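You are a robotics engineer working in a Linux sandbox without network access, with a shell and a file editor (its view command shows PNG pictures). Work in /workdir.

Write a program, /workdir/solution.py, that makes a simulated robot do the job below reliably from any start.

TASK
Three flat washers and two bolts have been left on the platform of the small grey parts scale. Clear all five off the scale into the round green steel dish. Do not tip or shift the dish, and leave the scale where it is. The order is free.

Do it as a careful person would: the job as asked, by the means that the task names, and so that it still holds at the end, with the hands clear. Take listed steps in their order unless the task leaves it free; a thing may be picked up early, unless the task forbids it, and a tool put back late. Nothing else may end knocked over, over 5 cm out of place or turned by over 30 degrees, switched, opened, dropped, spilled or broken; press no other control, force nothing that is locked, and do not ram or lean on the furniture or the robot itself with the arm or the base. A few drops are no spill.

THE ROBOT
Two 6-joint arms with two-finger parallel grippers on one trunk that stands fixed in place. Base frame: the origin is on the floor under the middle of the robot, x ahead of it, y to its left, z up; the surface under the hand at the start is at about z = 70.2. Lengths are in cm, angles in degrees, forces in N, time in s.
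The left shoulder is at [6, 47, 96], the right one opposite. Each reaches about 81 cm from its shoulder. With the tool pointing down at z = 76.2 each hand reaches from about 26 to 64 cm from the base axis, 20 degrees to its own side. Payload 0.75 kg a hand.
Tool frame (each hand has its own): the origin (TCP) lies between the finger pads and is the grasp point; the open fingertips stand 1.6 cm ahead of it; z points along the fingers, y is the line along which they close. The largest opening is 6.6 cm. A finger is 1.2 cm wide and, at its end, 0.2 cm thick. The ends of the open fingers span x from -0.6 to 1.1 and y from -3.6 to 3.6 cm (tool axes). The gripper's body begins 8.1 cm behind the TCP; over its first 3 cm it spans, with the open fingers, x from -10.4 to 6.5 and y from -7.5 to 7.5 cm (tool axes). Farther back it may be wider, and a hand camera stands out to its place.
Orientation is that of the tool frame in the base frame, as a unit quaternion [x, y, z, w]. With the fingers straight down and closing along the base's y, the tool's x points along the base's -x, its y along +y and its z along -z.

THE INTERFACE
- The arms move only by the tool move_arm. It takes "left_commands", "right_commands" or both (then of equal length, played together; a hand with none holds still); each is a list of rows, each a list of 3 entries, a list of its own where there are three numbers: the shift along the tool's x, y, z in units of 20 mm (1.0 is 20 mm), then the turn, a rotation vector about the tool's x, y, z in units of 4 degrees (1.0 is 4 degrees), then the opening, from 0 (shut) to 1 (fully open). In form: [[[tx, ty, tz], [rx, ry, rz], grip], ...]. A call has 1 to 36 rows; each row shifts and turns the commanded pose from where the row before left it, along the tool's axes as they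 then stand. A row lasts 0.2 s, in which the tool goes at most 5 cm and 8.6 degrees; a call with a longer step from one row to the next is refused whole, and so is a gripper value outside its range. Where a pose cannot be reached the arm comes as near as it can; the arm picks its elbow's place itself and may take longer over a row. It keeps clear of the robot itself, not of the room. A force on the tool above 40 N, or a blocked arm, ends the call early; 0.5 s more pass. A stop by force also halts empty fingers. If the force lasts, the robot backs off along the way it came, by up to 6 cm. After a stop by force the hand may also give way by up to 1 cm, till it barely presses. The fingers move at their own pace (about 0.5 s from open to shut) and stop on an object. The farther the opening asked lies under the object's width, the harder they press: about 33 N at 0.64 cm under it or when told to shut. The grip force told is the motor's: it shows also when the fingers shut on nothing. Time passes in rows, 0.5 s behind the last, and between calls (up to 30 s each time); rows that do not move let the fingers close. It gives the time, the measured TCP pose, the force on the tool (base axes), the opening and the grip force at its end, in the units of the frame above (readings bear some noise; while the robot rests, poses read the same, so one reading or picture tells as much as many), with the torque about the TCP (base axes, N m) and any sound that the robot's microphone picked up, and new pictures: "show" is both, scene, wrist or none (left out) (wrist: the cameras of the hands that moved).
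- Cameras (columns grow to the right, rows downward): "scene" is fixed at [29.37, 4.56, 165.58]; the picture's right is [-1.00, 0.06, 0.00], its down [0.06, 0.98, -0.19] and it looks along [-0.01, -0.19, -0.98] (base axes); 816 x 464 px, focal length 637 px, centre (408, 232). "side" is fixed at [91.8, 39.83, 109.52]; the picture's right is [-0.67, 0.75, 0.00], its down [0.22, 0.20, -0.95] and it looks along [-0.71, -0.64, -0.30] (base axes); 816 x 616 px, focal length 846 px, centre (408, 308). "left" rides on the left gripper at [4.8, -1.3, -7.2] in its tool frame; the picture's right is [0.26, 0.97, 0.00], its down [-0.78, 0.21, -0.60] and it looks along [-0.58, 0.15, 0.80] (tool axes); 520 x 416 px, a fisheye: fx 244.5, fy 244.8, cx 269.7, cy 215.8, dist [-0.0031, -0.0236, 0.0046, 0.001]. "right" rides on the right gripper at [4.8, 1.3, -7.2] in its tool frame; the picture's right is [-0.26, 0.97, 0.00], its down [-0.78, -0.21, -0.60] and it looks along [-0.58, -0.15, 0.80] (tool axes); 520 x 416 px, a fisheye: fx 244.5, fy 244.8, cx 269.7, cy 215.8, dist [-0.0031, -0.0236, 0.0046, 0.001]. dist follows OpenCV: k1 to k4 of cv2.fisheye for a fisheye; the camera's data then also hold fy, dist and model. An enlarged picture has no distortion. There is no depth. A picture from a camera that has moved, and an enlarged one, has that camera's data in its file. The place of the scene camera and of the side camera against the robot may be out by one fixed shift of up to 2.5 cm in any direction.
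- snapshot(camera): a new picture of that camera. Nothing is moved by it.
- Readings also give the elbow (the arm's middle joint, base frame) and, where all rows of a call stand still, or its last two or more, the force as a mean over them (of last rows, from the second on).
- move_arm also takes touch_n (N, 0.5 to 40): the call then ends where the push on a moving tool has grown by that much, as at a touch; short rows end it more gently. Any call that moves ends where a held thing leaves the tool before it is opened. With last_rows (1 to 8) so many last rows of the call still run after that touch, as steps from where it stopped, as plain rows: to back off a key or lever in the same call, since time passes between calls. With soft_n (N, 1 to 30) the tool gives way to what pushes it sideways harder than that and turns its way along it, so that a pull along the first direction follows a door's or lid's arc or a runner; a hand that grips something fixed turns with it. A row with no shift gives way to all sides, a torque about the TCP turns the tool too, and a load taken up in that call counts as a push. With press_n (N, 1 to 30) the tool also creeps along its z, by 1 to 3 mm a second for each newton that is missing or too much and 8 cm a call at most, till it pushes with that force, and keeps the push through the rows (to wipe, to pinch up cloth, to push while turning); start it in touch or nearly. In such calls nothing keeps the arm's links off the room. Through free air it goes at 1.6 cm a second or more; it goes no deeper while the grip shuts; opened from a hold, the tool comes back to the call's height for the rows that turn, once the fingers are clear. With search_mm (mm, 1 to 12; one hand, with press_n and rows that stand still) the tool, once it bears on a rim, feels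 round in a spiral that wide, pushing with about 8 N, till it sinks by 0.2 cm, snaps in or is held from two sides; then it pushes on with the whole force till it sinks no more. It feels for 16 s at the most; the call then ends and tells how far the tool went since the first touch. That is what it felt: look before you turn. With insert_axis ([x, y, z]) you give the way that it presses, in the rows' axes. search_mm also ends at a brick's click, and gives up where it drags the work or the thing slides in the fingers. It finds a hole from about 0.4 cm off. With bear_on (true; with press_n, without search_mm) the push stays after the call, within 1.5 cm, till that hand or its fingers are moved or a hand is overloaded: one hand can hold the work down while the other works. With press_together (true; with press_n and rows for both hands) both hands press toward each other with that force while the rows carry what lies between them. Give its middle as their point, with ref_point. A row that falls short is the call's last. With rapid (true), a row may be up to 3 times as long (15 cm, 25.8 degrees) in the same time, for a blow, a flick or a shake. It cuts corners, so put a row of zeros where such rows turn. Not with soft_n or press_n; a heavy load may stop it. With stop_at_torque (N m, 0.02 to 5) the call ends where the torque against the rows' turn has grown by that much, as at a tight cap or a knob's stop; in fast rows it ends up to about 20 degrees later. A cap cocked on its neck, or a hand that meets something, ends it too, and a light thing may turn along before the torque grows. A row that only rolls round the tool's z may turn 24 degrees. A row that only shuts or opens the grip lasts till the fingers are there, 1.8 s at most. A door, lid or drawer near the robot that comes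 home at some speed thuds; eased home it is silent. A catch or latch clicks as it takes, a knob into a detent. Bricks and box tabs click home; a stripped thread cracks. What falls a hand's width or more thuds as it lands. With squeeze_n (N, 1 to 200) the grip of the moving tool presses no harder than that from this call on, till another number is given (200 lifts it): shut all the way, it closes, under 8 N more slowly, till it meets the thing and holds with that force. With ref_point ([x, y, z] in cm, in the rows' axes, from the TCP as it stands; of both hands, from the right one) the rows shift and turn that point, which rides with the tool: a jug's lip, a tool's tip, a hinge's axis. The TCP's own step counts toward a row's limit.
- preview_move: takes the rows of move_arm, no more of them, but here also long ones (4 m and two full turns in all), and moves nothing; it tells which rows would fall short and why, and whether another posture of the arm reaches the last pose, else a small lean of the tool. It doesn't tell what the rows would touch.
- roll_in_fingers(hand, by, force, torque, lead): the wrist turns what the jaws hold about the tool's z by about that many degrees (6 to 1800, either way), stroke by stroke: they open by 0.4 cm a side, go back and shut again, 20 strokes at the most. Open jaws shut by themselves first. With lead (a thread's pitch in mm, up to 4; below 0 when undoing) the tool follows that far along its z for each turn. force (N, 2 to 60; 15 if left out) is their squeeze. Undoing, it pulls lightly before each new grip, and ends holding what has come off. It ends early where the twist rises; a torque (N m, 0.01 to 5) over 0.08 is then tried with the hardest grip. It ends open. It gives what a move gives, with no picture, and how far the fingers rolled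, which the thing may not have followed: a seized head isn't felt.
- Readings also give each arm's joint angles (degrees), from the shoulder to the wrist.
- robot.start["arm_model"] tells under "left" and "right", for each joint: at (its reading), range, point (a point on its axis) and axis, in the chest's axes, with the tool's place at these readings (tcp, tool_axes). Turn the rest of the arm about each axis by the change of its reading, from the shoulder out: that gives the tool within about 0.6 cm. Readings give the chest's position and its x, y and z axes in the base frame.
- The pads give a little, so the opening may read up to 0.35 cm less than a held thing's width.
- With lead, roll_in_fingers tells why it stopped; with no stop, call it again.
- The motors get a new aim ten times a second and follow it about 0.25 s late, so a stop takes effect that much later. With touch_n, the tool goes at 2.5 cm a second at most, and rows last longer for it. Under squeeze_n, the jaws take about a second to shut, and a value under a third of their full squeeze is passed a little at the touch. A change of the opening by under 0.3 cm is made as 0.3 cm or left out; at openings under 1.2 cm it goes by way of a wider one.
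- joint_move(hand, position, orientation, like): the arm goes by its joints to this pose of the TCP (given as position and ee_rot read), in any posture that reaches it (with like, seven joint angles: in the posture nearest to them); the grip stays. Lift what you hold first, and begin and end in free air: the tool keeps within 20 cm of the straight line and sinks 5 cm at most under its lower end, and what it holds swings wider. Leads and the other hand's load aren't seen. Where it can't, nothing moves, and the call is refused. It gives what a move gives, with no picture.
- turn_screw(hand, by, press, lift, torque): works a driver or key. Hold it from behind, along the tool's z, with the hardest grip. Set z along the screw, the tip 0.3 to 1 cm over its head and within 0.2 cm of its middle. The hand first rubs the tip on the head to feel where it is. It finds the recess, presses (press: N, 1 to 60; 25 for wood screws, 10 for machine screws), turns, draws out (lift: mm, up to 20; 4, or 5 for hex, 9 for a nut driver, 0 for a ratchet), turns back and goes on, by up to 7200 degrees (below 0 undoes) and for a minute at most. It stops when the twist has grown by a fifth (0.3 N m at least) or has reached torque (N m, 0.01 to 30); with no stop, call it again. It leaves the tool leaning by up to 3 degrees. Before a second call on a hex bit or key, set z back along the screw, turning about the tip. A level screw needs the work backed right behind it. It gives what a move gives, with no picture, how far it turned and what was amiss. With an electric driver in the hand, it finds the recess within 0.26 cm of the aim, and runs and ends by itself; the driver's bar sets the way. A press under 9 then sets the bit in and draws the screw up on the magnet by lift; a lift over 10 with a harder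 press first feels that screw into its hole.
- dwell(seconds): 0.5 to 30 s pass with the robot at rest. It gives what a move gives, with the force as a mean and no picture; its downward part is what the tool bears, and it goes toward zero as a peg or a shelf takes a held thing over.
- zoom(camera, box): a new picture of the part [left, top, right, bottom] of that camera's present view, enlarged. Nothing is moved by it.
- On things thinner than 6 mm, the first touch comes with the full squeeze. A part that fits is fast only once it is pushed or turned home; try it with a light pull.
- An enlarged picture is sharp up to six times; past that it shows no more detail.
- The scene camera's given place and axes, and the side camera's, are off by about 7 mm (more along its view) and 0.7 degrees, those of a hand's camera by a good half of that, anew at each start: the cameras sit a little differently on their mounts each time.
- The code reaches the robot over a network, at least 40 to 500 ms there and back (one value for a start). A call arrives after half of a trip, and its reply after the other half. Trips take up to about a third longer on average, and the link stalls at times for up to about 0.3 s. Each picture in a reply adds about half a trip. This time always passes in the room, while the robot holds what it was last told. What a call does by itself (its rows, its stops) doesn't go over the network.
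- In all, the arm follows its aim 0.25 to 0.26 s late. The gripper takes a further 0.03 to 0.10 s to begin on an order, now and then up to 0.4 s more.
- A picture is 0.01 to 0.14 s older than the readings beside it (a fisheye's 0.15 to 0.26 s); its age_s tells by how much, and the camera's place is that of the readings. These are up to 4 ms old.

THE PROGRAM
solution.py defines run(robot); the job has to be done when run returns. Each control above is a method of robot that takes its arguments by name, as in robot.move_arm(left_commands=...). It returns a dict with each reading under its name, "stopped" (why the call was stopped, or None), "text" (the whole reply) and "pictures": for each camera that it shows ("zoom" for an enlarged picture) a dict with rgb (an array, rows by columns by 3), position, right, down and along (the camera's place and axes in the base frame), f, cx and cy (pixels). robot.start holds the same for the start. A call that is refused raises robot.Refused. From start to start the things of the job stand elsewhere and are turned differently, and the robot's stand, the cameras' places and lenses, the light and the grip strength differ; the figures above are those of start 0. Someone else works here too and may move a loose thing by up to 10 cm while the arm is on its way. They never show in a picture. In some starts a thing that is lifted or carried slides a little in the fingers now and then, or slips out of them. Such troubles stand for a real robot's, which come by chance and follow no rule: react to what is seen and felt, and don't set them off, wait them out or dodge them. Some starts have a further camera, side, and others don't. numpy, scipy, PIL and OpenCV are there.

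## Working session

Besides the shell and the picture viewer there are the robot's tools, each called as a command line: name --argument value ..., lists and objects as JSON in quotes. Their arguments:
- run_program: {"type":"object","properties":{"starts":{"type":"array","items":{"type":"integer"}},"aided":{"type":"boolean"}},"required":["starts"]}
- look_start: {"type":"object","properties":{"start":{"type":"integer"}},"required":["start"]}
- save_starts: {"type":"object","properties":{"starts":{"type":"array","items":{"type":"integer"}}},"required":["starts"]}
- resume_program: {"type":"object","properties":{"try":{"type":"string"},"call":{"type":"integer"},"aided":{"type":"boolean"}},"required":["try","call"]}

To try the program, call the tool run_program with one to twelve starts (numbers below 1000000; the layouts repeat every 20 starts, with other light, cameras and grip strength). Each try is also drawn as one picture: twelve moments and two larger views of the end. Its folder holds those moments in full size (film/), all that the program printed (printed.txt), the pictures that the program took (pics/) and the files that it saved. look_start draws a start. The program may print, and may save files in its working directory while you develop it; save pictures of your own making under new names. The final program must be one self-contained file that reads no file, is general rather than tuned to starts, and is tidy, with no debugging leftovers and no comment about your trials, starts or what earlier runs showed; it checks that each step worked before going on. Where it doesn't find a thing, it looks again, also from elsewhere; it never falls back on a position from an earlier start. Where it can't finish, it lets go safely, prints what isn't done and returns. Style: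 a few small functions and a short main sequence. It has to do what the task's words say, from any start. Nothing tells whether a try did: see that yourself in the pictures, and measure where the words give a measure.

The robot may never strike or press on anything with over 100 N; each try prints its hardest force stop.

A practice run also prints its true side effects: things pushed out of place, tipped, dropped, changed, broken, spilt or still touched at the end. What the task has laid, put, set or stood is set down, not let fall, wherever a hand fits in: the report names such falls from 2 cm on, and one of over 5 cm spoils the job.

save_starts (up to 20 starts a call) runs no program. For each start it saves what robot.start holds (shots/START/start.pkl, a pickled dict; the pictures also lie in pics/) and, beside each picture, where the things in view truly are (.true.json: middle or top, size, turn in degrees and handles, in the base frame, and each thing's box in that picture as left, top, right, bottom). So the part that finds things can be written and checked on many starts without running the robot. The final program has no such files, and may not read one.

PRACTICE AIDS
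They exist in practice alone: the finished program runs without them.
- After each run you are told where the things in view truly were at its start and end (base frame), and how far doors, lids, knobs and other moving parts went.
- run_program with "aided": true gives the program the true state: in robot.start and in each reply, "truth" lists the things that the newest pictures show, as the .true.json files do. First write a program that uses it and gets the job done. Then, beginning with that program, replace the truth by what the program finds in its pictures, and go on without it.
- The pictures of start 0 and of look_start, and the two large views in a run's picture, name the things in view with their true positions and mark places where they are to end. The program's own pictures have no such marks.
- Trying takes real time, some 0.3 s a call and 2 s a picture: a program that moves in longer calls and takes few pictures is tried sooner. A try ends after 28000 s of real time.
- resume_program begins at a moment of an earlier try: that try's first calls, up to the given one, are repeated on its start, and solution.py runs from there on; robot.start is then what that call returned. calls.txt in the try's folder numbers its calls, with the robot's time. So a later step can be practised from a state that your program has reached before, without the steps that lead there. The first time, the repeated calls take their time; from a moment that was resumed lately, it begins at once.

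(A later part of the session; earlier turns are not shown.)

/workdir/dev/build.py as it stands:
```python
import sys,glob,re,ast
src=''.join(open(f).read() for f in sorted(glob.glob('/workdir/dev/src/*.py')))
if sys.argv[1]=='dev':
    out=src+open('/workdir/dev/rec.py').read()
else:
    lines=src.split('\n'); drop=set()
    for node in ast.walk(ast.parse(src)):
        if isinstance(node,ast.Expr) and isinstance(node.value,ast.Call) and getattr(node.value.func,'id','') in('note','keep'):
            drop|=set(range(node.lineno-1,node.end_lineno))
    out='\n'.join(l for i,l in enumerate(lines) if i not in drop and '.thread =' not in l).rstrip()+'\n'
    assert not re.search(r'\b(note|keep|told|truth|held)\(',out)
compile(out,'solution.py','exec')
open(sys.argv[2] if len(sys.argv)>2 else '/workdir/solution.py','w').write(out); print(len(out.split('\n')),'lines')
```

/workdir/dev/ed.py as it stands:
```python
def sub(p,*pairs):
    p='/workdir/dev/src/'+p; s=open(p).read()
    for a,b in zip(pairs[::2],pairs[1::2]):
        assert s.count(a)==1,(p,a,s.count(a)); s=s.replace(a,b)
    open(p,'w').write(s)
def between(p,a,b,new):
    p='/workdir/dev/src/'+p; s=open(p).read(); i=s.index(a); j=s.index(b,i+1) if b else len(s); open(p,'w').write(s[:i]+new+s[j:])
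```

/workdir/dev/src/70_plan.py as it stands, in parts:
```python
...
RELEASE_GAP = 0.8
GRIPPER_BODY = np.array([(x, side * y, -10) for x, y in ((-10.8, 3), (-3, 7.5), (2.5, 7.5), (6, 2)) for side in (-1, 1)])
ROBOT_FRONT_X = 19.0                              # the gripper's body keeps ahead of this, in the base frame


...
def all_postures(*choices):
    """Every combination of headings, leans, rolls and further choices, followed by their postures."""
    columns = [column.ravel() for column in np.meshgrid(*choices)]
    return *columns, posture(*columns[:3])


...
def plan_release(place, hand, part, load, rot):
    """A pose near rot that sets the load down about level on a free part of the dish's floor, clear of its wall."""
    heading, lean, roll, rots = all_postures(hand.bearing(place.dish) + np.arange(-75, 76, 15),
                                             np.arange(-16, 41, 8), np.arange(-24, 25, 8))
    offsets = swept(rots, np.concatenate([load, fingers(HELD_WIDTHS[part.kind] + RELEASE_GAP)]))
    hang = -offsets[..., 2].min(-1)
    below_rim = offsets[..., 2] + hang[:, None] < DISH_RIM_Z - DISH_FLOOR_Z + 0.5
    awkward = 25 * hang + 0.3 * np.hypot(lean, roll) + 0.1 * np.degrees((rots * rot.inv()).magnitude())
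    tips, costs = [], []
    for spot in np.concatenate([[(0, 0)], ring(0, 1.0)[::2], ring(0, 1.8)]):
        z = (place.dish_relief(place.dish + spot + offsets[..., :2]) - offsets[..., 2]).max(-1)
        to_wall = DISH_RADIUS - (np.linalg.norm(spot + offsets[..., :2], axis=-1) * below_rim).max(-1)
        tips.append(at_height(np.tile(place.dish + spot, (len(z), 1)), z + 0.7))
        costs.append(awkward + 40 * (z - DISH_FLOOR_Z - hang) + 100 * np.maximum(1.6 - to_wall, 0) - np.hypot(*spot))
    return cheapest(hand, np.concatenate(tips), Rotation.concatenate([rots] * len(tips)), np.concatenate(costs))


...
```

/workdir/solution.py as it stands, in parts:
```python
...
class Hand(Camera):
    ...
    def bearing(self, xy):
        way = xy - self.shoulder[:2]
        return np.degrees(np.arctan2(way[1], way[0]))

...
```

resume_program --try "016_start63" --call 295 --aided true

```text
start 63: the program ran to its end; ended at 684 s after 146 calls; force stops 0; side effects: none; picture: runs/019_start63/film.png
truly, at the start (base frame, cm): bolt middle [52.7, -4.3, 72.9], turned 50.0 degrees; washer dish middle [32.2, 3.1, 72.0], turned -130.0 degrees; bolt middle [58.9, -9.4, 72.9], turned 50.0 degrees; washer middle [47.5, -9.1, 72.1], turned -40.0 degrees; washer middle [51.4, -12.3, 72.1], turned -40.0 degrees; washer middle [55.2, -15.5, 72.1], turned -40.0 degrees; parts scale middle [56.1, -9.7, 71.1], turned 51.0 degrees; fuel bottle cap middle [65.0, -35.0, 88.6], turned -90.0 degrees; fuel bottle middle [65.0, -35.0, 79.7], turned -90.0 degrees; spark plugs carton middle [61.5, 22.5, 72.9], turned -99.0 degrees; parts scale tare button middle [66.2, -10.9, 72.1], slid to -0.0 (shut 0.0, open 0.2)
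truly, at the end (base frame, cm): bolt middle [31.4, 4.7, 71.5], turned 45.0 degrees; washer dish middle [32.2, 3.1, 72.0], turned -130.0 degrees; bolt middle [34.2, 2.8, 71.6], turned 74.0 degrees; washer middle [35.3, 0.2, 70.7], turned 114.0 degrees; washer middle [33.2, 3.0, 70.7], turned -45.0 degrees; washer middle [31.8, 1.6, 70.9], turned 164.0 degrees; parts scale middle [56.1, -9.6, 71.1], turned 50.0 degrees; rubber mallet middle [44.4, 60.3, 73.2], turned -126.0 degrees; fuel bottle cap middle [65.0, -35.0, 88.6], turned -90.0 degrees; right tool box latch middle [61.8, 38.8, 76.4], turned to 0.0 degrees (shut 0.0, open 60.0); fuel bottle middle [65.0, -35.0, 79.7], turned -90.0 degrees; hose clips carton middle [61.5, -65.5, 73.7], turned -76.0 degrees
truly, parts that move: parts scale tare button slides from 0 (shut) to 2 (open) mm: -0 at the start, -0 to -0 on the way, -0 at the end; right tool box latch turns from 0 (shut) to 60 (open) degrees: 0 at the start, 0 to 0 on the way, 0 at the end; crimper anvil slides from 0 (shut) to 11 (open) mm: -0 at the start, -0 to -0 on the way, -0 at the end; crimper jaws turns from 0 (shut) to 6 (open) degrees: -0 at the start, -0 to -0 on the way, -0 at the end; left tool box latch turns from 0 (shut) to 60 (open) degrees: 0 at the start, 0 to 0 on the way, 0 at the end
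```

resume_program --try "016_start65" --call 345 --aided true

```text
start 65: the program ran to its end; ended at 604 s after 134 calls; force stops 0; side effects: none; picture: runs/020_start65/film.png
truly, at the start (base frame, cm): bolt middle [48.4, 5.2, 72.9], turned 30.0 degrees; washer dish middle [25.2, 3.1, 72.0], turned 158.0 degrees; bolt middle [52.3, -1.8, 72.9], turned 30.0 degrees; washer middle [41.8, 2.6, 72.1], turned -60.0 degrees; washer middle [44.3, -1.8, 72.1], turned -60.0 degrees; washer middle [46.8, -6.1, 72.1], turned -60.0 degrees; parts scale middle [49.6, -1.0, 71.1], turned 30.0 degrees; fuel bottle cap middle [60.0, -35.0, 88.6], turned -90.0 degrees; spark plugs carton middle [56.5, 22.5, 72.9], turned -99.0 degrees; parts scale tare button middle [58.6, -5.7, 72.1], slid to -0.0 (shut 0.0, open 0.2); fuel bottle middle [60.0, -35.0, 79.7], turned -90.0 degrees; right tool box latch middle [56.8, 38.8, 76.4], turned to 0.0 degrees (shut 0.0, open 60.0)
truly, at the end (base frame, cm): bolt middle [26.3, 6.5, 71.2], turned 139.0 degrees; washer dish middle [25.2, 3.1, 72.0], turned 158.0 degrees; bolt middle [23.7, 2.7, 71.5], turned 114.0 degrees; washer middle [26.0, 3.3, 70.7], turned -48.0 degrees; washer middle [27.0, 2.8, 71.1], turned -58.0 degrees; washer middle [25.6, 4.0, 71.0], turned 151.0 degrees; parts scale middle [49.6, -1.0, 71.1], turned 30.0 degrees; fuel bottle cap middle [60.0, -35.0, 88.6], turned -90.0 degrees; crimper anvil middle [51.9, 64.4, 81.9], slid to -0.0 (shut 0.0, open 1.1); right tool box latch middle [56.8, 38.8, 76.4], turned to 0.0 degrees (shut 0.0, open 60.0); rubber mallet middle [39.4, 60.3, 73.2], turned -126.0 degrees; crimper jaws middle [48.3, 63.9, 72.8], turned to -0.0 degrees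 (shut 0.0, open 6.0); fuel bottle middle [60.0, -35.0, 79.7], turned -90.0 degrees; left tool box latch middle [56.0, 66.7, 76.4], turned to 0.0 degrees (shut 0.0, open 60.0); funnel middle [62.0, -49.0, 75.2], turned -90.0 degrees; hose clips carton middle [56.5, -65.5, 73.7], turned -76.0 degrees
truly, parts that move: parts scale tare button slides from 0 (shut) to 2 (open) mm: -0 at the start, -0 to -0 on the way, -0 at the end; right tool box latch turns from 0 (shut) to 60 (open) degrees: 0 at the start, 0 to 0 on the way, 0 at the end; crimper anvil slides from 0 (shut) to 11 (open) mm: -0 at the start, -0 to -0 on the way, -0 at the end; crimper jaws turns from 0 (shut) to 6 (open) degrees: -0 at the start, -0 to -0 on the way, -0 at the end; left tool box latch turns from 0 (shut) to 60 (open) degrees: 0 at the start, 0 to 0 on the way, 0 at the end; tool box lid turns from 0 (shut) to 100 (open) degrees: -0 at the start, -0 to -0 on the way, -0 at the end
Not done: 1 of the 3 washers not seen in the dish.
```

```bash
cd /workdir/dev && python3 build.py final && awk 'length>120{print FILENAME": "FNR": "length}' ../solution.py; python3 -m pyflakes ../solution.py 2>&1 | head; python3 - <<'E'
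import ast,re,collections
s=open('/workdir/solution.py').read()
t=ast.parse(s)
names=collections.Counter(re.findall(r'[A-Za-z_]\w*',s))
for n in ast.walk(t):
    if isinstance(n,(ast.FunctionDef,ast.ClassDef)) and names[n.name]<2: print('unused',n.name)
    if isinstance(n,ast.Name) and isinstance(n.ctx,ast.Store) and names[n.id]<2: print('unused',n.id)
    if isinstance(n,ast.FunctionDef):
        L=n.end_lineno-n.lineno+1
        if L>20: print('long',n.name,L)
        st={x.id for x in ast.walk(n) if isinstance(x,ast.Name) and isinstance(x.ctx,ast.Store)}
        ld={x.id for x in ast.walk(n) if isinstance(x,ast.Name) and isinstance(x.ctx,ast.Load)}
        if st-ld-{'_'}: print(n.name,'unused local',st-ld-{'_'})
        a={x.arg for x in n.args.args}-ld-{'self'}
        if a: print(n.name,'unused arg',a)
E
```

```text
1020 lines
../solution.py: 763: 121
python3.13: No module named pyflakes
plan_release unused local {'heading'}
```

```bash
cd /workdir/dev && python3 - <<'E'
from ed import *
sub('70_plan.py','''GRIPPER_BODY = np.array([(x, side * y, -10) for x, y in ((-10.8, 3), (-3, 7.5), (2.5, 7.5), (6, 2)) for side in (-1, 1)])
''','''GRIPPER_BODY = np.array([(x, side * y, -10) for x, y in ((-10.8, 3), (-3, 7.5), (2.5, 7.5), (6, 2))
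                         for side in (-1, 1)])
''','''    heading, lean, roll, rots = all_postures(hand.bearing(place.dish) + np.arange(-75, 76, 15),
                                             np.arange(-16, 41, 8), np.arange(-24, 25, 8))
''','''    _, lean, roll, rots = all_postures(hand.bearing(place.dish) + np.arange(-75, 76, 15),
                                       np.arange(-16, 41, 8), np.arange(-24, 25, 8))
''')
E
python3 build.py final && cp ../solution.py /tmp/final_v1.py && awk 'length>120' ../solution.py; sed -n 640,760p ../solution.py
```

```text
1021 lines
        if size is not None:
            position = self.scene.frame.position
            position[2] = SCALE_Z + (position[2] - SCALE_Z) / size
        self.bench = BenchMap(self.scene.snapshot())

    def park_hands(self, but=None):
        for hand in self.hands:
            if hand is not but:
                hand.park()

    def nearest_hands(self, xy):
        return sorted(self.hands, key=lambda hand: distance(hand.shoulder[:2], xy))

    def hover(self, hand, xy, z):
        """Bring a hand high over a place, with its camera looking down on it."""
        self.park_hands(but=hand)
        hand.withdraw()
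        rots = posture(hand.bearing(xy), np.arange(15, 46))
        axes = rots.apply(UP)
        tips = at_height(xy, z) + axes * (HOVER_Z - z) / axes[:, 2:]
        least_lean = hand.reaches(tips, rots).argmax()
        hand.opening = 5.0
        hand.go(tips[least_lean], rots[least_lean])
        hand.find_itself(self.bench)

    def eyes(self, xy, z):
        """One camera after the other, each with a clear view of this place."""
        self.park_hands()
        yield self.scene
        for hand in self.nearest_hands(xy):
            self.hover(hand, xy, z)
            yield hand

    def find_scale(self, camera):
        """Note where the scale stands. Gives how much larger it looks than it is, or None if it isn't seen."""
        scale = spot_scale(camera.snapshot())
        if scale is not None:
            scale, size = fit_scale(camera.zoom(at_height(ring(scale.xy, 15), SCALE_Z)), scale)
            if abs(size - 1) < 0.08:
                self.scale = scale
                return size
        return None

    def find_dish(self, camera):
        dish = spot_dish(camera.snapshot())
        if dish is not None:
            self.dish = dish
        return dish is not None

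    def find_scale_and_dish(self):
        found = (any(self.find_scale(camera) for camera in self.eyes(BENCH_MIDDLE, SCALE_Z))
                 and any(self.find_dish(camera) for camera in self.eyes(BENCH_MIDDLE, BENCH_Z)))
        if found:
            self.bench.leave_out(self.scale, self.dish)
        return found

    def floor_at(self, xy):
        if distance(xy, self.dish) < DISH_RADIUS:
            return DISH_FLOOR_Z
        return SCALE_Z if self.scale.distance(xy) < 0 else BENCH_Z

    def parts_seen(self, camera, xy, z, half):
        """The parts that lie around a place, at its height."""
        view = camera.zoom(at_height(ring(xy, half), z))
        parts = washers_in(view, xy, z, half) + bolts_in(view, xy, z, half, self.scale)
        return [part for part in parts if self.floor_at(part.xy) == z]

    def look_into_dish(self, camera):
        seen = self.parts_seen(camera, self.dish, DISH_FLOOR_Z, DISH_RADIUS + 1)
        self.in_dish += seen
        self.delivered |= Counter(part.kind for part in seen if part.score > 0.55)

    def missing(self):
        return Counter(WANTED) - self.delivered

    def search(self):
        """What one look after the other shows of parts outside the dish: on the scale, then on the bench."""
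        for camera in self.eyes(self.scale.xy, SCALE_Z):
            yield self.parts_seen(camera, self.scale.xy, SCALE_Z, 14)
            if camera is not self.scene and not self.missing():
                return
        for camera in self.eyes(self.dish, DISH_FLOOR_Z):
            self.look_into_dish(camera)
            if not self.missing():
                return
        spots = [(self.dish + self.scale.xy) / 2, self.dish, *ring(self.scale.xy, 13)[::2]]
        self.park_hands()
        for spot in spots:
            yield self.strays(self.scene, spot)
        for spot in spots:
            hand = self.nearest_hands(spot)[0]
            self.hover(hand, spot, BENCH_Z)
            yield self.strays(hand, spot)

    def strays(self, camera, xy):
        return [part for part in self.parts_seen(camera, xy, BENCH_Z, 13) if part.kind in self.missing()]

    def tries_at(self, part):
        return [plan for xy, plan in self.tries if distance(xy, part.xy) < 1.5]

    def clearance(self, points, floor, parts):
        """How far each set of points keeps from the dish, the scale, its button and these parts."""
        xy, z = points[..., :2], points[..., 2]
        things = [(distance(xy, self.dish) - DISH_RADIUS, DISH_RIM_Z), (self.scale.distance(xy), SCALE_Z),
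                  (distance(xy, self.scale.button()) - 1, SCALE_Z + 0.4)]
        things += [(distance(xy, middle) - radius, part.z + height)
                   for part in parts for middle, radius, height in part.discs()]
        gaps = [np.hypot(np.maximum(gap, 0), np.maximum(z - top, 0)) for gap, top in things if top > floor]
        return np.min(gaps, (0, -1))

    def dish_relief(self, xy):
        """The height of the dish and of what lies in it, with a sloping skirt around everything."""
        things = [(DISH_RADIUS - 0.55 - distance(xy, self.dish), DISH_RIM_Z + 0.3 - DISH_FLOOR_Z)]
        things += [(distance(xy, middle) - radius, height)
                   for part in self.in_dish for middle, radius, height in part.discs()]
        return DISH_FLOOR_Z + np.max([np.clip(1 - 2 * gap, 0, 1) * height for gap, height in things], 0)


# ---------------------------------------------------------------- choosing poses

OPENINGS = {"washer": 3.6, "bolt": 2.5}
```

run_program --starts '[100,121,142,163,184,205,226,247,268,289,310,331]'

```text
start 100: the program ran to its end; ended at 273 s after 233 calls; force stops 1, the hardest at 40 N; side effects: none; picture: runs/021_start100/film.png
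truly, at the start (base frame, cm): bolt middle [51.8, -2.7, 72.9], turned 9.0 degrees; washer dish middle [30.1, -0.8, 72.0], turned -113.0 degrees; bolt middle [53.0, -10.6, 72.9], turned 9.0 degrees; washer middle [44.7, -2.7, 72.1], turned -81.0 degrees; washer middle [45.5, -7.7, 72.1], turned -81.0 degrees; washer middle [46.2, -12.6, 72.1], turned -81.0 degrees; parts scale middle [50.7, -8.9, 71.1], turned 9.0 degrees; parts scale tare button middle [57.4, -16.6, 72.1], slid to -0.0 (shut 0.0, open 0.2); fuel bottle cap middle [65.0, -35.0, 88.6], turned -90.0 degrees; spark plugs carton middle [61.5, 22.5, 72.9], turned -99.0 degrees
truly, at the end (base frame, cm): bolt middle [28.6, 0.0, 71.5], turned 31.0 degrees; washer dish middle [30.1, -0.8, 72.0], turned -113.0 degrees; bolt middle [30.9, -2.1, 71.6], turned -7.0 degrees; washer middle [28.5, -1.8, 70.7], turned -85.0 degrees; washer middle [31.1, -1.1, 70.7], turned -80.0 degrees; washer middle [31.9, 0.2, 70.9], turned -73.0 degrees; parts scale middle [50.7, -8.8, 71.1], turned 8.0 degrees; crimper anvil middle [56.8, 64.4, 81.9], slid to -0.0 (shut 0.0, open 1.1); fuel bottle cap middle [65.0, -35.0, 88.6], turned -90.0 degrees; rubber mallet middle [44.4, 60.3, 73.2], turned -126.0 degrees; crimper jaws middle [53.3, 63.9, 72.8], turned to -0.0 degrees (shut 0.0, open 6.0); right tool box latch middle [61.8, 38.8, 76.4], turned to 0.0 degrees (shut 0.0, open 60.0); fuel bottle middle [65.0, -35.0, 79.7], turned -90.0 degrees; left tool box latch middle [61.0, 66.8, 76.4], turned to 0.0 degrees (shut 0.0, open 60.0); hose clips carton middle [61.5, -65.5, 73.7], turned -76.0 degrees
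truly, parts that move: parts scale tare button slides from 0 (shut) to 2 (open) mm: -0 at the start, -0 to -0 on the way, -0 at the end; crimper anvil slides from 0 (shut) to 11 (open) mm: -0 at the start, -0 to -0 on the way, -0 at the end; crimper jaws turns from 0 (shut) to 6 (open) degrees: -0 at the start, -0 to -0 on the way, -0 at the end; right tool box latch turns from 0 (shut) to 60 (open) degrees: 0 at the start, 0 to 0 on the way, 0 at the end; left tool box latch turns from 0 (shut) to 60 (open) degrees: 0 at the start, 0 to 0 on the way, 0 at the end

start 121: the program ran to its end; ended at 351 s after 248 calls; force stops 0; side effects: none; picture: runs/021_start121/film.png
truly, at the start (base frame, cm): bolt middle [47.1, -2.0, 72.9], turned 51.0 degrees; washer dish middle [25.5, 8.3, 72.0], turned -72.0 degrees; bolt middle [53.3, -7.0, 72.9], turned 51.0 degrees; washer middle [41.9, -6.8, 72.1], turned -39.0 degrees; washer middle [45.8, -10.0, 72.1], turned -39.0 degrees; washer middle [49.7, -13.1, 72.1], turned -39.0 degrees; parts scale middle [50.5, -7.3, 71.1], turned 51.0 degrees; fuel bottle cap middle [60.0, -40.0, 88.6], turned -90.0 degrees; parts scale tare button middle [60.6, -8.4, 72.1], slid to -0.0 (shut 0.0, open 0.2); fuel bottle middle [60.0, -40.0, 79.7], turned -90.0 degrees; spark plugs carton middle [56.5, 17.5, 72.9], turned -99.0 degrees
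truly, at the end (base frame, cm): bolt middle [27.1, 7.4, 71.8], turned 42.0 degrees; washer dish middle [25.5, 8.3, 72.0], turned -72.0 degrees; bolt middle [25.7, 9.9, 71.5], turned 29.0 degrees; washer middle [26.6, 6.6, 70.7], turned -89.0 degrees; washer middle [25.5, 10.0, 70.7], turned -87.0 degrees; washer middle [26.5, 6.8, 71.0], turned -79.0 degrees; parts scale middle [50.5, -7.3, 71.1], turned 51.0 degrees; crimper anvil middle [51.9, 59.4, 81.9], slid to -0.0 (shut 0.0, open 1.1); fuel bottle cap middle [60.0, -40.0, 88.6], turned -90.0 degrees; rubber mallet middle [39.4, 55.3, 73.2], turned -126.0 degrees; crimper jaws middle [48.3, 58.9, 72.8], turned to -0.0 degrees (shut 0.0, open 6.0); fuel bottle middle [60.0, -40.0, 79.7], turned -90.0 degrees; left tool box latch middle [56.0, 61.7, 76.4], turned to 0.0 degrees (shut 0.0, open 60.0); right tool box latch middle [56.8, 33.8, 76.4], turned to 0.0 degrees (shut 0.0, open 60.0); corner bead crimper middle [49.5, 73.4, 74.6], turned -82.0 degrees; funnel middle [62.0, -54.0, 75.2], turned -90.0 degrees
truly, parts that move: parts scale tare button slides from 0 (shut) to 2 (open) mm: -0 at the start, -0 to -0 on the way, -0 at the end; crimper anvil slides from 0 (shut) to 11 (open) mm: -0 at the start, -0 to -0 on the way, -0 at the end; crimper jaws turns from 0 (shut) to 6 (open) degrees: -0 at the start, -0 to -0 on the way, -0 at the end; left tool box latch turns from 0 (shut) to 60 (open) degrees: 0 at the start, 0 to 0 on the way, 0 at the end; right tool box latch turns from 0 (shut) to 60 (open) degrees: 0 at the start, 0 to 0 on the way, 0 at the end; tool box lid turns from 0 (shut) to 100 (open) degrees: -0 at the start, -0 to -0 on the way, -0 at the end

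start 142: the program ran to its end; ended at 345 s after 244 calls; force stops 0; side effects: none; picture: runs/021_start142/film.png
truly, at the start (base frame, cm): bolt middle [51.5, -9.7, 72.9], turned 10.0 degrees; washer dish middle [26.1, 4.7, 72.0], turned 78.0 degrees; bolt middle [52.9, -17.6, 72.9], turned 10.0 degrees; washer middle [44.5, -10.0, 72.1], turned -80.0 degrees; washer middle [45.3, -14.9, 72.1], turned -80.0 degrees; washer middle [46.2, -19.8, 72.1], turned -80.0 degrees; parts scale middle [50.6, -16.0, 71.1], turned 10.0 degrees; fuel bottle cap middle [60.0, -40.0, 88.6], turned -90.0 degrees; parts scale tare button middle [57.5, -23.5, 72.1], slid to -0.0 (shut 0.0, open 0.2); fuel bottle middle [60.0, -40.0, 79.7], turned -90.0 degrees; spark plugs carton middle [56.5, 17.5, 72.9], turned -99.0 degrees; right tool box latch middle [56.8, 33.8, 76.4], turned to 0.0 degrees (shut 0.0, open 60.0); funnel middle [62.0, -54.0, 75.2], turned -90.0 degrees
truly, at the end (base frame, cm): bolt middle [27.3, 4.3, 71.8], turned 9.0 degrees; washer dish middle [26.1, 4.7, 72.0], turned 78.0 degrees; bolt middle [26.1, 5.9, 71.5], turned 10.0 degrees; washer middle [27.1, 4.4, 70.7], turned -105.0 degrees; washer middle [27.2, 4.5, 71.0], turned -102.0 degrees; washer middle [24.8, 3.9, 70.7], turned -92.0 degrees; parts scale middle [50.7, -15.9, 71.1], turned 10.0 degrees; crimper anvil middle [51.8, 59.4, 81.9], slid to -0.0 (shut 0.0, open 1.1); fuel bottle cap middle [60.0, -40.0, 88.6], turned -90.0 degrees; rubber mallet middle [39.4, 55.3, 73.2], turned -126.0 degrees; crimper jaws middle [48.3, 58.9, 72.8], turned to -0.0 degrees (shut 0.0, open 6.0); fuel bottle middle [60.0, -40.0, 79.7], turned -90.0 degrees; right tool box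 latch middle [56.8, 33.8, 76.4], turned to 0.0 degrees (shut 0.0, open 60.0); corner bead crimper middle [49.5, 73.4, 74.6], turned -82.0 degrees; funnel middle [62.0, -54.0, 75.2], turned -90.0 degrees; hose clips carton middle [56.5, -70.5, 73.7], turned -76.0 degrees
truly, parts that move: parts scale tare button slides from 0 (shut) to 2 (open) mm: -0 at the start, -0 to -0 on the way, -0 at the end; right tool box latch turns from 0 (shut) to 60 (open) degrees: 0 at the start, 0 to 0 on the way, 0 at the end; crimper anvil slides from 0 (shut) to 11 (open) mm: -0 at the start, -0 to -0 on the way, -0 at the end; crimper jaws turns from 0 (shut) to 6 (open) degrees: -0 at the start, -0 to -0 on the way, -0 at the end; tool box lid turns from 0 (shut) to 100 (open) degrees: -0 at the start, -0 to -0 on the way, -0 at the end; left tool box latch turns from 0 (shut) to 60 (open) degrees: 0 at the start, 0 to 0 on the way, 0 at the end

start 163: the program ran to its end; ended at 321 s after 253 calls; force stops 0; side effects: none; picture: runs/021_start163/film.png
truly, at the start (base frame, cm): bolt middle [52.7, -4.3, 72.9], turned 50.0 degrees; washer dish middle [32.2, 3.1, 72.0], turned -130.0 degrees; bolt middle [58.9, -9.4, 72.9], turned 50.0 degrees; washer middle [47.5, -9.1, 72.1], turned -40.0 degrees; washer middle [51.4, -12.3, 72.1], turned -40.0 degrees; washer middle [55.2, -15.5, 72.1], turned -40.0 degrees; parts scale middle [56.1, -9.7, 71.1], turned 51.0 degrees; fuel bottle cap middle [65.0, -35.0, 88.6], turned -90.0 degrees; fuel bottle middle [65.0, -35.0, 79.7], turned -90.0 degrees; parts scale tare button middle [66.2, -10.9, 72.1], slid to -0.0 (shut 0.0, open 0.2); spark plugs carton middle [61.5, 22.5, 72.9], turned -99.0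 degrees
truly, at the end (base frame, cm): bolt middle [31.4, 4.6, 71.5], turned 31.0 degrees; washer dish middle [32.2, 3.1, 72.0], turned -130.0 degrees; bolt middle [33.6, 3.8, 71.7], turned 46.0 degrees; washer middle [33.3, 3.4, 70.7], turned -35.0 degrees; washer middle [30.6, 2.0, 70.7], turned -44.0 degrees; washer middle [31.9, 2.2, 71.0], turned -56.0 degrees; parts scale middle [56.1, -9.7, 71.1], turned 50.0 degrees; fuel bottle cap middle [65.0, -35.0, 88.6], turned -90.0 degrees; rubber mallet middle [44.4, 60.3, 73.2], turned -126.0 degrees; crimper jaws middle [53.3, 63.9, 72.8], turned to -0.0 degrees (shut 0.0, open 6.0); fuel bottle middle [65.0, -35.0, 79.7], turned -90.0 degrees; hose clips carton middle [61.5, -65.5, 73.7], turned -76.0 degrees; funnel middle [67.0, -49.0, 75.2], turned -90.0 degrees
truly, parts that move: parts scale tare button slides from 0 (shut) to 2 (open) mm: -0 at the start, -0 to -0 on the way, -0 at the end; crimper jaws turns from 0 (shut) to 6 (open) degrees: -0 at the start, -0 to -0 on the way, -0 at the end; right tool box latch turns from 0 (shut) to 60 (open) degrees: 0 at the start, 0 to 0 on the way, 0 at the end; crimper anvil slides from 0 (shut) to 11 (open) mm: -0 at the start, -0 to -0 on the way, -0 at the end; left tool box latch turns from 0 (shut) to 60 (open) degrees: 0 at the start, 0 to 0 on the way, 0 at the end

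start 184: the program ran to its end; ended at 326 s after 267 calls; force stops 0; side effects: none; picture: runs/021_start184/film.png
truly, at the start (base frame, cm): bolt middle [47.6, -4.1, 72.9], turned 61.0 degrees; washer dish middle [26.1, -4.6, 72.0], turned 163.0 degrees; bolt middle [54.6, -7.9, 72.9], turned 61.0 degrees; washer middle [43.4, -9.8, 72.1], turned -29.0 degrees; washer middle [47.8, -12.1, 72.1], turned -29.0 degrees; washer middle [52.1, -14.5, 72.1], turned -29.0 degrees; parts scale middle [51.9, -8.7, 71.1], turned 61.0 degrees; spark plugs carton middle [56.5, 22.5, 72.9], turned -99.0 degrees; fuel bottle cap middle [60.0, -35.0, 88.6], turned -90.0 degrees; parts scale tare button middle [62.1, -8.0, 72.1], slid to -0.0 (shut 0.0, open 0.2); right tool box latch middle [56.8, 38.8, 76.4], turned to 0.0 degrees (shut 0.0, open 60.0); fuel bottle middle [60.0, -35.0, 79.7], turned -90.0 degrees
truly, at the end (base frame, cm): bolt middle [27.8, -4.5, 71.7], turned 65.0 degrees; washer dish middle [26.1, -4.6, 72.0], turned 163.0 degrees; bolt middle [25.2, -3.3, 71.4], turned 30.0 degrees; washer middle [24.5, -5.8, 70.7], turned -38.0 degrees; washer middle [26.7, -5.6, 71.0], turned -34.0 degrees; washer middle [27.2, -4.9, 70.7], turned -28.0 degrees; parts scale middle [52.0, -8.7, 71.1], turned 61.0 degrees; fuel bottle cap middle [60.0, -35.0, 88.6], turned -90.0 degrees; crimper anvil middle [51.9, 64.4, 81.9], slid to -0.0 (shut 0.0, open 1.1); rubber mallet middle [39.4, 60.3, 73.2], turned -126.0 degrees; right tool box latch middle [56.8, 38.8, 76.4], turned to 0.0 degrees (shut 0.0, open 60.0); crimper jaws middle [48.3, 63.9, 72.8], turned to -0.0 degrees (shut 0.0, open 6.0); fuel bottle middle [60.0, -35.0, 79.7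], turned -90.0 degrees; left tool box latch middle [56.0, 66.7, 76.4], turned to 0.0 degrees (shut 0.0, open 60.0); funnel middle [62.0, -49.0, 75.2], turned -90.0 degrees; hose clips carton middle [56.5, -65.5, 73.7], turned -76.0 degrees
truly, parts that move: parts scale tare button slides from 0 (shut) to 2 (open) mm: -0 at the start, -0 to -0 on the way, -0 at the end; right tool box latch turns from 0 (shut) to 60 (open) degrees: 0 at the start, 0 to 0 on the way, 0 at the end; crimper anvil slides from 0 (shut) to 11 (open) mm: -0 at the start, -0 to -0 on the way, -0 at the end; crimper jaws turns from 0 (shut) to 6 (open) degrees: -0 at the start, -0 to -0 on the way, -0 at the end; left tool box latch turns from 0 (shut) to 60 (open) degrees: 0 at the start, 0 to 0 on the way, 0 at the end; tool box lid turns from 0 (shut) to 100 (open) degrees: -0 at the start, -0 to -0 on the way, -0 at the end

start 205: the program ran to its end; ended at 336 s after 244 calls; force stops 0; side effects: none; picture: runs/021_start205/film.png
truly, at the start (base frame, cm): bolt middle [48.4, 5.2, 72.9], turned 30.0 degrees; washer dish middle [25.2, 3.1, 72.0], turned 158.0 degrees; bolt middle [52.3, -1.7, 72.9], turned 30.0 degrees; washer middle [41.8, 2.6, 72.1], turned -60.0 degrees; washer middle [44.3, -1.7, 72.1], turned -60.0 degrees; washer middle [46.8, -6.1, 72.1], turned -60.0 degrees; parts scale middle [49.6, -1.0, 71.1], turned 30.0 degrees; fuel bottle cap middle [60.0, -35.0, 88.6], turned -90.0 degrees; parts scale tare button middle [58.6, -5.7, 72.1], slid to -0.0 (shut 0.0, open 0.2); fuel bottle middle [60.0, -35.0, 79.7], turned -90.0 degrees; spark plugs carton middle [56.5, 22.5, 72.9], turned -99.0 degrees
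truly, at the end (base frame, cm): bolt middle [24.9, 5.1, 71.5], turned 6.0 degrees; washer dish middle [25.2, 3.1, 72.0], turned 158.0 degrees; bolt middle [26.6, 2.5, 71.6], turned 26.0 degrees; washer middle [26.6, 2.9, 71.0], turned -47.0 degrees; washer middle [23.5, 3.0, 70.7], turned -74.0 degrees; washer middle [26.2, 2.8, 70.7], turned -64.0 degrees; parts scale middle [49.7, -1.0, 71.1], turned 30.0 degrees; fuel bottle cap middle [60.0, -35.0, 88.6], turned -90.0 degrees; right tool box latch middle [56.8, 38.8, 76.4], turned to 0.0 degrees (shut 0.0, open 60.0); rubber mallet middle [39.4, 60.3, 73.2], turned -126.0 degrees; crimper jaws middle [48.3, 63.9, 72.8], turned to -0.0 degrees (shut 0.0, open 6.0); fuel bottle middle [60.0, -35.0, 79.7], turned -90.0 degrees; funnel middle [62.0, -49.0, 75.2], turned -90.0 degrees; hose clips carton middle [56.5, -65.5, 73.7], turned -76.0 degrees; tool box lid middle [69.3, 53.1, 79.9], turned to -0.0 degrees (shut 0.0, open 100.0); corner bead crimper middle [49.5, 78.4, 74.6], turned -82.0 degrees
truly, parts that move: parts scale tare button slides from 0 (shut) to 2 (open) mm: -0 at the start, -0 to -0 on the way, -0 at the end; crimper jaws turns from 0 (shut) to 6 (open) degrees: -0 at the start, -0 to -0 on the way, -0 at the end; tool box lid turns from 0 (shut) to 100 (open) degrees: -0 at the start, -0 to -0 on the way, -0 at the end; crimper anvil slides from 0 (shut) to 11 (open) mm: -0 at the start, -0 to -0 on the way, -0 at the end; left tool box latch turns from 0 (shut) to 60 (open) degrees: 0 at the start, 0 to 0 on the way, 0 at the end; right tool box latch turns from 0 (shut) to 60 (open) degrees: 0 at the start, 0 to 0 on the way, 0 at the end

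start 226: the program ran to its end; ended at 261 s after 231 calls; force stops 0; side effects: none; picture: runs/021_start226/film.png
truly, at the start (base frame, cm): bolt middle [47.0, -6.0, 72.9], turned 14.0 degrees; washer dish middle [26.5, -11.0, 72.0], turned -99.0 degrees; bolt middle [49.0, -13.7, 72.9], turned 14.0 degrees; washer middle [40.0, -6.8, 72.1], turned -76.0 degrees; washer middle [41.3, -11.6, 72.1], turned -76.0 degrees; washer middle [42.5, -16.5, 72.1], turned -76.0 degrees; parts scale middle [46.6, -12.3, 71.1], turned 14.0 degrees; fuel bottle cap middle [60.0, -35.0, 88.6], turned -90.0 degrees; fuel bottle middle [60.0, -35.0, 79.7], turned -90.0 degrees; parts scale tare button middle [54.1, -19.3, 72.1], slid to -0.0 (shut 0.0, open 0.2); spark plugs carton middle [56.5, 22.5, 72.9], turned -99.0 degrees; funnel middle [62.0, -49.0, 75.2], turned -90.0 degrees
truly, at the end (base frame, cm): bolt middle [25.3, -9.9, 71.5], turned 32.0 degrees; washer dish middle [26.5, -11.0, 72.0], turned -99.0 degrees; bolt middle [27.2, -13.0, 71.5], turned 27.0 degrees; washer middle [27.6, -11.0, 70.7], turned -80.0 degrees; washer middle [25.7, -11.7, 70.9], turned -83.0 degrees; washer middle [28.3, -9.9, 70.9], turned -70.0 degrees; parts scale middle [46.6, -12.2, 71.1], turned 14.0 degrees; fuel bottle cap middle [60.0, -35.0, 88.6], turned -90.0 degrees; crimper anvil middle [51.9, 64.4, 81.9], slid to -0.0 (shut 0.0, open 1.1); rubber mallet middle [39.4, 60.3, 73.2], turned -126.0 degrees; right tool box latch middle [56.8, 38.8, 76.4], turned to 0.0 degrees (shut 0.0, open 60.0); crimper jaws middle [48.3, 63.9, 72.8], turned to -0.0 degrees (shut 0.0, open 6.0); fuel bottle middle [60.0, -35.0, 79.7], turned -90.0 degrees;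 left tool box latch middle [56.0, 66.7, 76.4], turned to 0.0 degrees (shut 0.0, open 60.0); hose clips carton middle [56.5, -65.5, 73.7], turned -76.0 degrees; funnel middle [62.0, -49.0, 75.2], turned -90.0 degrees
truly, parts that move: parts scale tare button slides from 0 (shut) to 2 (open) mm: -0 at the start, -0 to -0 on the way, -0 at the end; crimper anvil slides from 0 (shut) to 11 (open) mm: -0 at the start, -0 to -0 on the way, -0 at the end; right tool box latch turns from 0 (shut) to 60 (open) degrees: 0 at the start, 0 to 0 on the way, 0 at the end; crimper jaws turns from 0 (shut) to 6 (open) degrees: -0 at the start, -0 to -0 on the way, -0 at the end; left tool box latch turns from 0 (shut) to 60 (open) degrees: 0 at the start, 0 to 0 on the way, 0 at the end; tool box lid turns from 0 (shut) to 100 (open) degrees: -0 at the start, -0 to -0 on the way, -0 at the end

start 247: the program ran to its end; ended at 264 s after 225 calls; force stops 1, the hardest at 40 N; side effects: none; picture: runs/021_start247/film.png
truly, at the start (base frame, cm): bolt middle [43.3, -14.4, 72.9], turned 3.0 degrees; washer dish middle [22.6, -13.1, 72.0], turned 110.0 degrees; bolt middle [43.7, -22.4, 72.9], turned 3.0 degrees; washer middle [36.2, -13.8, 72.1], turned -87.0 degrees; washer middle [36.5, -18.8, 72.1], turned -87.0 degrees; washer middle [36.8, -23.8, 72.1], turned -87.0 degrees; parts scale middle [41.6, -20.5, 71.1], turned 3.0 degrees; fuel bottle cap middle [55.0, -40.0, 88.6], turned -90.0 degrees; fuel bottle middle [55.0, -40.0, 79.7], turned -90.0 degrees; parts scale tare button middle [47.5, -28.8, 72.1], slid to -0.0 (shut 0.0, open 0.2); funnel middle [57.0, -54.0, 75.2], turned -90.0 degrees; hose clips carton middle [51.5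, -70.5, 73.7], turned -76.0 degrees; spark plugs carton middle [51.5, 17.5, 72.9], turned -99.0 degrees
truly, at the end (base frame, cm): bolt middle [25.2, -14.2, 71.2], turned 37.0 degrees; washer dish middle [22.6, -13.1, 72.0], turned 110.0 degrees; bolt middle [22.6, -11.8, 71.6], turned 30.0 degrees; washer middle [23.9, -13.1, 71.0], turned -132.0 degrees; washer middle [22.8, -13.1, 70.7], turned -127.0 degrees; washer middle [21.4, -13.5, 71.0], turned -132.0 degrees; parts scale middle [41.7, -20.4, 71.1], turned 3.0 degrees; crimper anvil middle [46.8, 59.4, 81.9], slid to -0.0 (shut 0.0, open 1.1); fuel bottle cap middle [55.0, -40.0, 88.6], turned -90.0 degrees; rubber mallet middle [34.4, 55.3, 73.2], turned -126.0 degrees; crimper jaws middle [43.3, 58.9, 72.8], turned to -0.0 degrees (shut 0.0, open 6.0); fuel bottle middle [55.0, -40.0, 79.7], turned -90.0 degrees; right tool box latch middle [51.8, 33.8, 76.4], turned to 0.0 degrees (shut 0.0, open 60.0); left tool box latch middle [51.0, 61.8, 76.4], turned to 0.0 degrees (shut 0.0, open 60.0); parts scale tare button middle [47.6, -28.8, 72.1], slid to -0.0 (shut 0.0, open 0.2); corner bead crimper middle [44.5, 73.4, 74.6], turned -82.0 degrees
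truly, parts that move: parts scale tare button slides from 0 (shut) to 2 (open) mm: -0 at the start, -0 to -0 on the way, -0 at the end; crimper anvil slides from 0 (shut) to 11 (open) mm: -0 at the start, -0 to -0 on the way, -0 at the end; crimper jaws turns from 0 (shut) to 6 (open) degrees: -0 at the start, -0 to -0 on the way, -0 at the end; right tool box latch turns from 0 (shut) to 60 (open) degrees: 0 at the start, 0 to 0 on the way, 0 at the end; left tool box latch turns from 0 (shut) to 60 (open) degrees: 0 at the start, 0 to 0 on the way, 0 at the end; tool box lid turns from 0 (shut) to 100 (open) degrees: -0 at the start, -0 to -0 on the way, -0 at the end

start 268: the program ran to its end; ended at 527 s after 394 calls; force stops 0; side effects: none; picture: runs/021_start268/film.png
truly, at the start (base frame, cm): bolt middle [52.4, -4.5, 72.9], turned 61.0 degrees; washer dish middle [24.6, 7.2, 72.0], turned -99.0 degrees; bolt middle [59.4, -8.3, 72.9], turned 61.0 degrees; washer middle [48.2, -10.1, 72.1], turned -29.0 degrees; washer middle [52.5, -12.5, 72.1], turned -29.0 degrees; washer middle [56.9, -14.9, 72.1], turned -29.0 degrees; parts scale middle [56.7, -9.1, 71.1], turned 61.0 degrees; fuel bottle cap middle [60.0, -35.0, 88.6], turned -90.0 degrees; fuel bottle middle [60.0, -35.0, 79.7], turned -90.0 degrees; funnel middle [62.0, -49.0, 75.2], turned -90.0 degrees; spark plugs carton middle [56.5, 22.5, 72.9], turned -99.0 degrees; parts scale tare button middle [66.9, -8.5, 72.1], slid to -0.0 (shut 0.0, open 0.2); hose clips carton middle [56.5, -65.5, 73.7], turned -76.0 degrees; right tool box latch middle [56.8, 38.8, 76.4], turned to 0.0 degrees (shut 0.0, open 60.0); index card middle [80.0, -15.0, 70.3], turned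 -84.0 degrees
truly, at the end (base frame, cm): bolt middle [25.1, 10.0, 71.1], turned -27.0 degrees; washer dish middle [24.6, 7.1, 72.0], turned -99.0 degrees; bolt middle [24.1, 7.3, 71.9], turned 115.0 degrees; washer middle [25.0, 5.9, 70.7], turned -47.0 degrees; washer middle [25.1, 6.0, 71.0], turned -43.0 degrees; washer middle [24.8, 5.7, 71.2], turned -72.0 degrees; parts scale middle [56.7, -9.1, 71.1], turned 61.0 degrees; fuel bottle cap middle [60.0, -35.0, 88.6], turned -90.0 degrees; crimper anvil middle [51.9, 64.4, 81.9], slid to -0.0 (shut 0.0, open 1.1); right tool box latch middle [56.8, 38.8, 76.4], turned to 0.0 degrees (shut 0.0, open 60.0); rubber mallet middle [39.4, 60.3, 73.2], turned -126.0 degrees; crimper jaws middle [48.3, 63.9, 72.8], turned to -0.0 degrees (shut 0.0, open 6.0); fuel bottle middle [60.0, -35.0, 79.7], turned -90.0 degrees; left tool box latch middle [56.0, 66.7, 76.4], turned to 0.0 degrees (shut 0.0, open 60.0); funnel middle [62.0, -49.0, 75.2], turned -90.0 degrees; hose clips carton middle [56.5, -65.5, 73.7], turned -76.0 degrees
truly, parts that move: parts scale tare button slides from 0 (shut) to 2 (open) mm: -0 at the start, -0 to -0 on the way, -0 at the end; right tool box latch turns from 0 (shut) to 60 (open) degrees: 0 at the start, 0 to 0 on the way, 0 at the end; crimper anvil slides from 0 (shut) to 11 (open) mm: -0 at the start, -0 to -0 on the way, -0 at the end; crimper jaws turns from 0 (shut) to 6 (open) degrees: -0 at the start, -0 to -0 on the way, -0 at the end; left tool box latch turns from 0 (shut) to 60 (open) degrees: 0 at the start, 0 to 0 on the way, 0 at the end; tool box lid turns from 0 (shut) to 100 (open) degrees: -0 at the start, -0 to -0 on the way, -0 at the end

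start 289: the program ran to its end; ended at 301 s after 244 calls; force stops 0; side effects: none; picture: runs/021_start289/film.png
truly, at the start (base frame, cm): bolt middle [55.8, -0.7, 72.9], turned 16.0 degrees; washer dish middle [29.6, -14.0, 72.0], turned -127.0 degrees; bolt middle [58.0, -8.4, 72.9], turned 16.0 degrees; washer middle [48.8, -1.7, 72.1], turned -74.0 degrees; washer middle [50.1, -6.5, 72.1], turned -74.0 degrees; washer middle [51.5, -11.3, 72.1], turned -74.0 degrees; parts scale middle [55.5, -7.0, 71.1], turned 16.0 degrees; fuel bottle cap middle [60.0, -35.0, 88.6], turned -90.0 degrees; fuel bottle middle [60.0, -35.0, 79.7], turned -90.0 degrees; parts scale tare button middle [63.2, -13.8, 72.1], slid to -0.0 (shut 0.0, open 0.2); spark plugs carton middle [56.5, 22.5, 72.9], turned -99.0 degrees; funnel middle [62.0, -49.0, 75.2], turned -90.0 degrees
truly, at the end (base frame, cm): bolt middle [29.4, -11.2, 71.4], turned 32.0 degrees; washer dish middle [29.6, -14.0, 72.0], turned -127.0 degrees; bolt middle [30.9, -14.3, 71.5], turned 26.0 degrees; washer middle [30.5, -12.5, 70.9], turned -51.0 degrees; washer middle [28.7, -15.4, 70.7], turned -77.0 degrees; washer middle [30.7, -13.8, 70.7], turned -70.0 degrees; parts scale middle [55.5, -6.9, 71.1], turned 16.0 degrees; fuel bottle cap middle [60.0, -35.0, 88.6], turned -90.0 degrees; crimper anvil middle [51.9, 64.4, 81.9], slid to -0.0 (shut 0.0, open 1.1); rubber mallet middle [39.4, 60.3, 73.2], turned -126.0 degrees; right tool box latch middle [56.8, 38.8, 76.4], turned to 0.0 degrees (shut 0.0, open 60.0); crimper jaws middle [48.3, 63.9, 72.8], turned to -0.0 degrees (shut 0.0, open 6.0); fuel bottle middle [60.0, -35.0, 79.7], turned -90.0 degrees;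 left tool box latch middle [56.0, 66.7, 76.4], turned to 0.0 degrees (shut 0.0, open 60.0); funnel middle [62.0, -49.0, 75.2], turned -90.0 degrees; hose clips carton middle [56.5, -65.5, 73.7], turned -76.0 degrees
truly, parts that move: parts scale tare button slides from 0 (shut) to 2 (open) mm: -0 at the start, -0 to -0 on the way, -0 at the end; crimper anvil slides from 0 (shut) to 11 (open) mm: -0 at the start, -0 to -0 on the way, -0 at the end; crimper jaws turns from 0 (shut) to 6 (open) degrees: -0 at the start, -0 to -0 on the way, -0 at the end; left tool box latch turns from 0 (shut) to 60 (open) degrees: 0 at the start, 0 to 0 on the way, 0 at the end; right tool box latch turns from 0 (shut) to 60 (open) degrees: 0 at the start, 0 to 0 on the way, 0 at the end; tool box lid turns from 0 (shut) to 100 (open) degrees: -0 at the start, -0 to -0 on the way, -0 at the end

start 310: the program ran to its end; ended at 354 s after 248 calls; force stops 0; side effects: none; picture: runs/021_start310/film.png
truly, at the start (base frame, cm): bolt middle [51.4, 5.7, 72.9], turned 19.0 degrees; washer dish middle [24.5, -6.7, 72.0], turned -23.0 degrees; bolt middle [53.9, -1.9, 72.9], turned 19.0 degrees; washer middle [44.4, 4.4, 72.1], turned -71.0 degrees; washer middle [46.0, -0.3, 72.1], turned -71.0 degrees; washer middle [47.6, -5.1, 72.1], turned -71.0 degrees; parts scale middle [51.4, -0.6, 71.1], turned 19.0 degrees; fuel bottle cap middle [60.0, -35.0, 88.6], turned -90.0 degrees; fuel bottle middle [60.0, -35.0, 79.7], turned -90.0 degrees; spark plugs carton middle [56.5, 22.5, 72.9], turned -99.0 degrees; parts scale tare button middle [59.4, -7.0, 72.1], slid to -0.0 (shut 0.0, open 0.2); right tool box latch middle [56.8, 38.8, 76.4],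 turned to 0.0 degrees (shut 0.0, open 60.0)
truly, at the end (base frame, cm): bolt middle [25.6, -7.9, 71.5], turned -3.0 degrees; washer dish middle [24.5, -6.7, 72.0], turned -23.0 degrees; bolt middle [25.7, -6.1, 71.7], turned -15.0 degrees; washer middle [25.4, -6.4, 70.9], turned -16.0 degrees; washer middle [23.2, -5.4, 70.7], turned 1.0 degrees; washer middle [25.6, -5.1, 70.7], turned -79.0 degrees; parts scale middle [51.4, -0.6, 71.1], turned 19.0 degrees; fuel bottle cap middle [60.0, -35.0, 88.6], turned -90.0 degrees; right tool box latch middle [56.8, 38.8, 76.4], turned to 0.0 degrees (shut 0.0, open 60.0); rubber mallet middle [39.4, 60.3, 73.2], turned -126.0 degrees; crimper jaws middle [48.3, 63.9, 72.8], turned to -0.0 degrees (shut 0.0, open 6.0); fuel bottle middle [60.0, -35.0, 79.7], turned -90.0 degrees; hose clips carton middle [56.5, -65.5, 73.7], turned -76.0 degrees; funnel middle [62.0, -49.0, 75.2], turned -90.0 degrees; spark plugs carton middle [56.5, 22.5, 72.9], turned -99.0 degrees; tool box lid middle [69.3, 53.0, 79.9], turned to -0.0 degrees (shut 0.0, open 100.0)
truly, parts that move: parts scale tare button slides from 0 (shut) to 2 (open) mm: -0 at the start, -0 to -0 on the way, -0 at the end; right tool box latch turns from 0 (shut) to 60 (open) degrees: 0 at the start, 0 to 0 on the way, 0 at the end; crimper anvil slides from 0 (shut) to 11 (open) mm: -0 at the start, -0 to -0 on the way, -0 at the end; crimper jaws turns from 0 (shut) to 6 (open) degrees: -0 at the start, -0 to -0 on the way, -0 at the end; tool box lid turns from 0 (shut) to 100 (open) degrees: -0 at the start, -0 to -0 on the way, -0 at the end; left tool box latch turns from 0 (shut) to 60 (open) degrees: 0 at the start, 0 to 0 on the way, 0 at the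 end

start 331: the program ran to its end; ended at 312 s after 252 calls; force stops 0; side effects: none; picture: runs/021_start331/film.png
truly, at the start (base frame, cm): bolt middle [49.1, -7.7, 72.9], turned 19.0 degrees; washer dish middle [25.8, -11.3, 72.0], turned 73.0 degrees; bolt middle [51.8, -15.2, 72.9], turned 19.0 degrees; washer middle [42.1, -9.1, 72.1], turned -71.0 degrees; washer middle [43.8, -13.8, 72.1], turned -71.0 degrees; washer middle [45.5, -18.5, 72.1], turned -71.0 degrees; parts scale middle [49.2, -14.0, 71.1], turned 19.0 degrees; fuel bottle cap middle [60.0, -40.0, 88.6], turned -90.0 degrees; fuel bottle middle [60.0, -40.0, 79.7], turned -90.0 degrees; parts scale tare button middle [57.3, -20.3, 72.1], slid to -0.0 (shut 0.0, open 0.2); spark plugs carton middle [56.5, 17.5, 72.9], turned -99.0 degrees; funnel middle [62.0, -54.0, 75.2], turned -90.0 degrees
truly, at the end (base frame, cm): bolt middle [27.3, -11.6, 71.8], turned 13.0 degrees; washer dish middle [25.8, -11.3, 72.0], turned 73.0 degrees; bolt middle [24.5, -8.3, 71.2], turned 19.0 degrees; washer middle [27.1, -11.0, 70.7], turned -71.0 degrees; washer middle [27.0, -11.5, 71.0], turned -70.0 degrees; washer middle [24.5, -12.2, 70.7], turned -75.0 degrees; parts scale middle [49.2, -14.0, 71.1], turned 20.0 degrees; crimper anvil middle [51.9, 59.4, 81.9], slid to -0.0 (shut 0.0, open 1.1); fuel bottle cap middle [60.0, -40.0, 88.6], turned -90.0 degrees; rubber mallet middle [39.4, 55.3, 73.2], turned -126.0 degrees; crimper jaws middle [48.3, 58.9, 72.8], turned to -0.0 degrees (shut 0.0, open 6.0); fuel bottle middle [60.0, -40.0, 79.7], turned -90.0 degrees; left tool box latch middle [56.0, 61.7, 76.4], turned to 0.0 degrees (shut 0.0, open 60.0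); corner bead crimper middle [49.5, 73.4, 74.6], turned -82.0 degrees; funnel middle [62.0, -54.0, 75.2], turned -90.0 degrees; tool box lid middle [69.3, 48.0, 79.9], turned to -0.0 degrees (shut 0.0, open 100.0)
truly, parts that move: parts scale tare button slides from 0 (shut) to 2 (open) mm: -0 at the start, -0 to -0 on the way, -0 at the end; crimper anvil slides from 0 (shut) to 11 (open) mm: -0 at the start, -0 to -0 on the way, -0 at the end; crimper jaws turns from 0 (shut) to 6 (open) degrees: -0 at the start, -0 to -0 on the way, -0 at the end; left tool box latch turns from 0 (shut) to 60 (open) degrees: 0 at the start, 0 to 0 on the way, 0 at the end; tool box lid turns from 0 (shut) to 100 (open) degrees: -0 at the start, -0 to -0 on the way, -0 at the end; right tool box latch turns from 0 (shut) to 60 (open) degrees: 0 at the start, 0 to 0 on the way, 0 at the end
```

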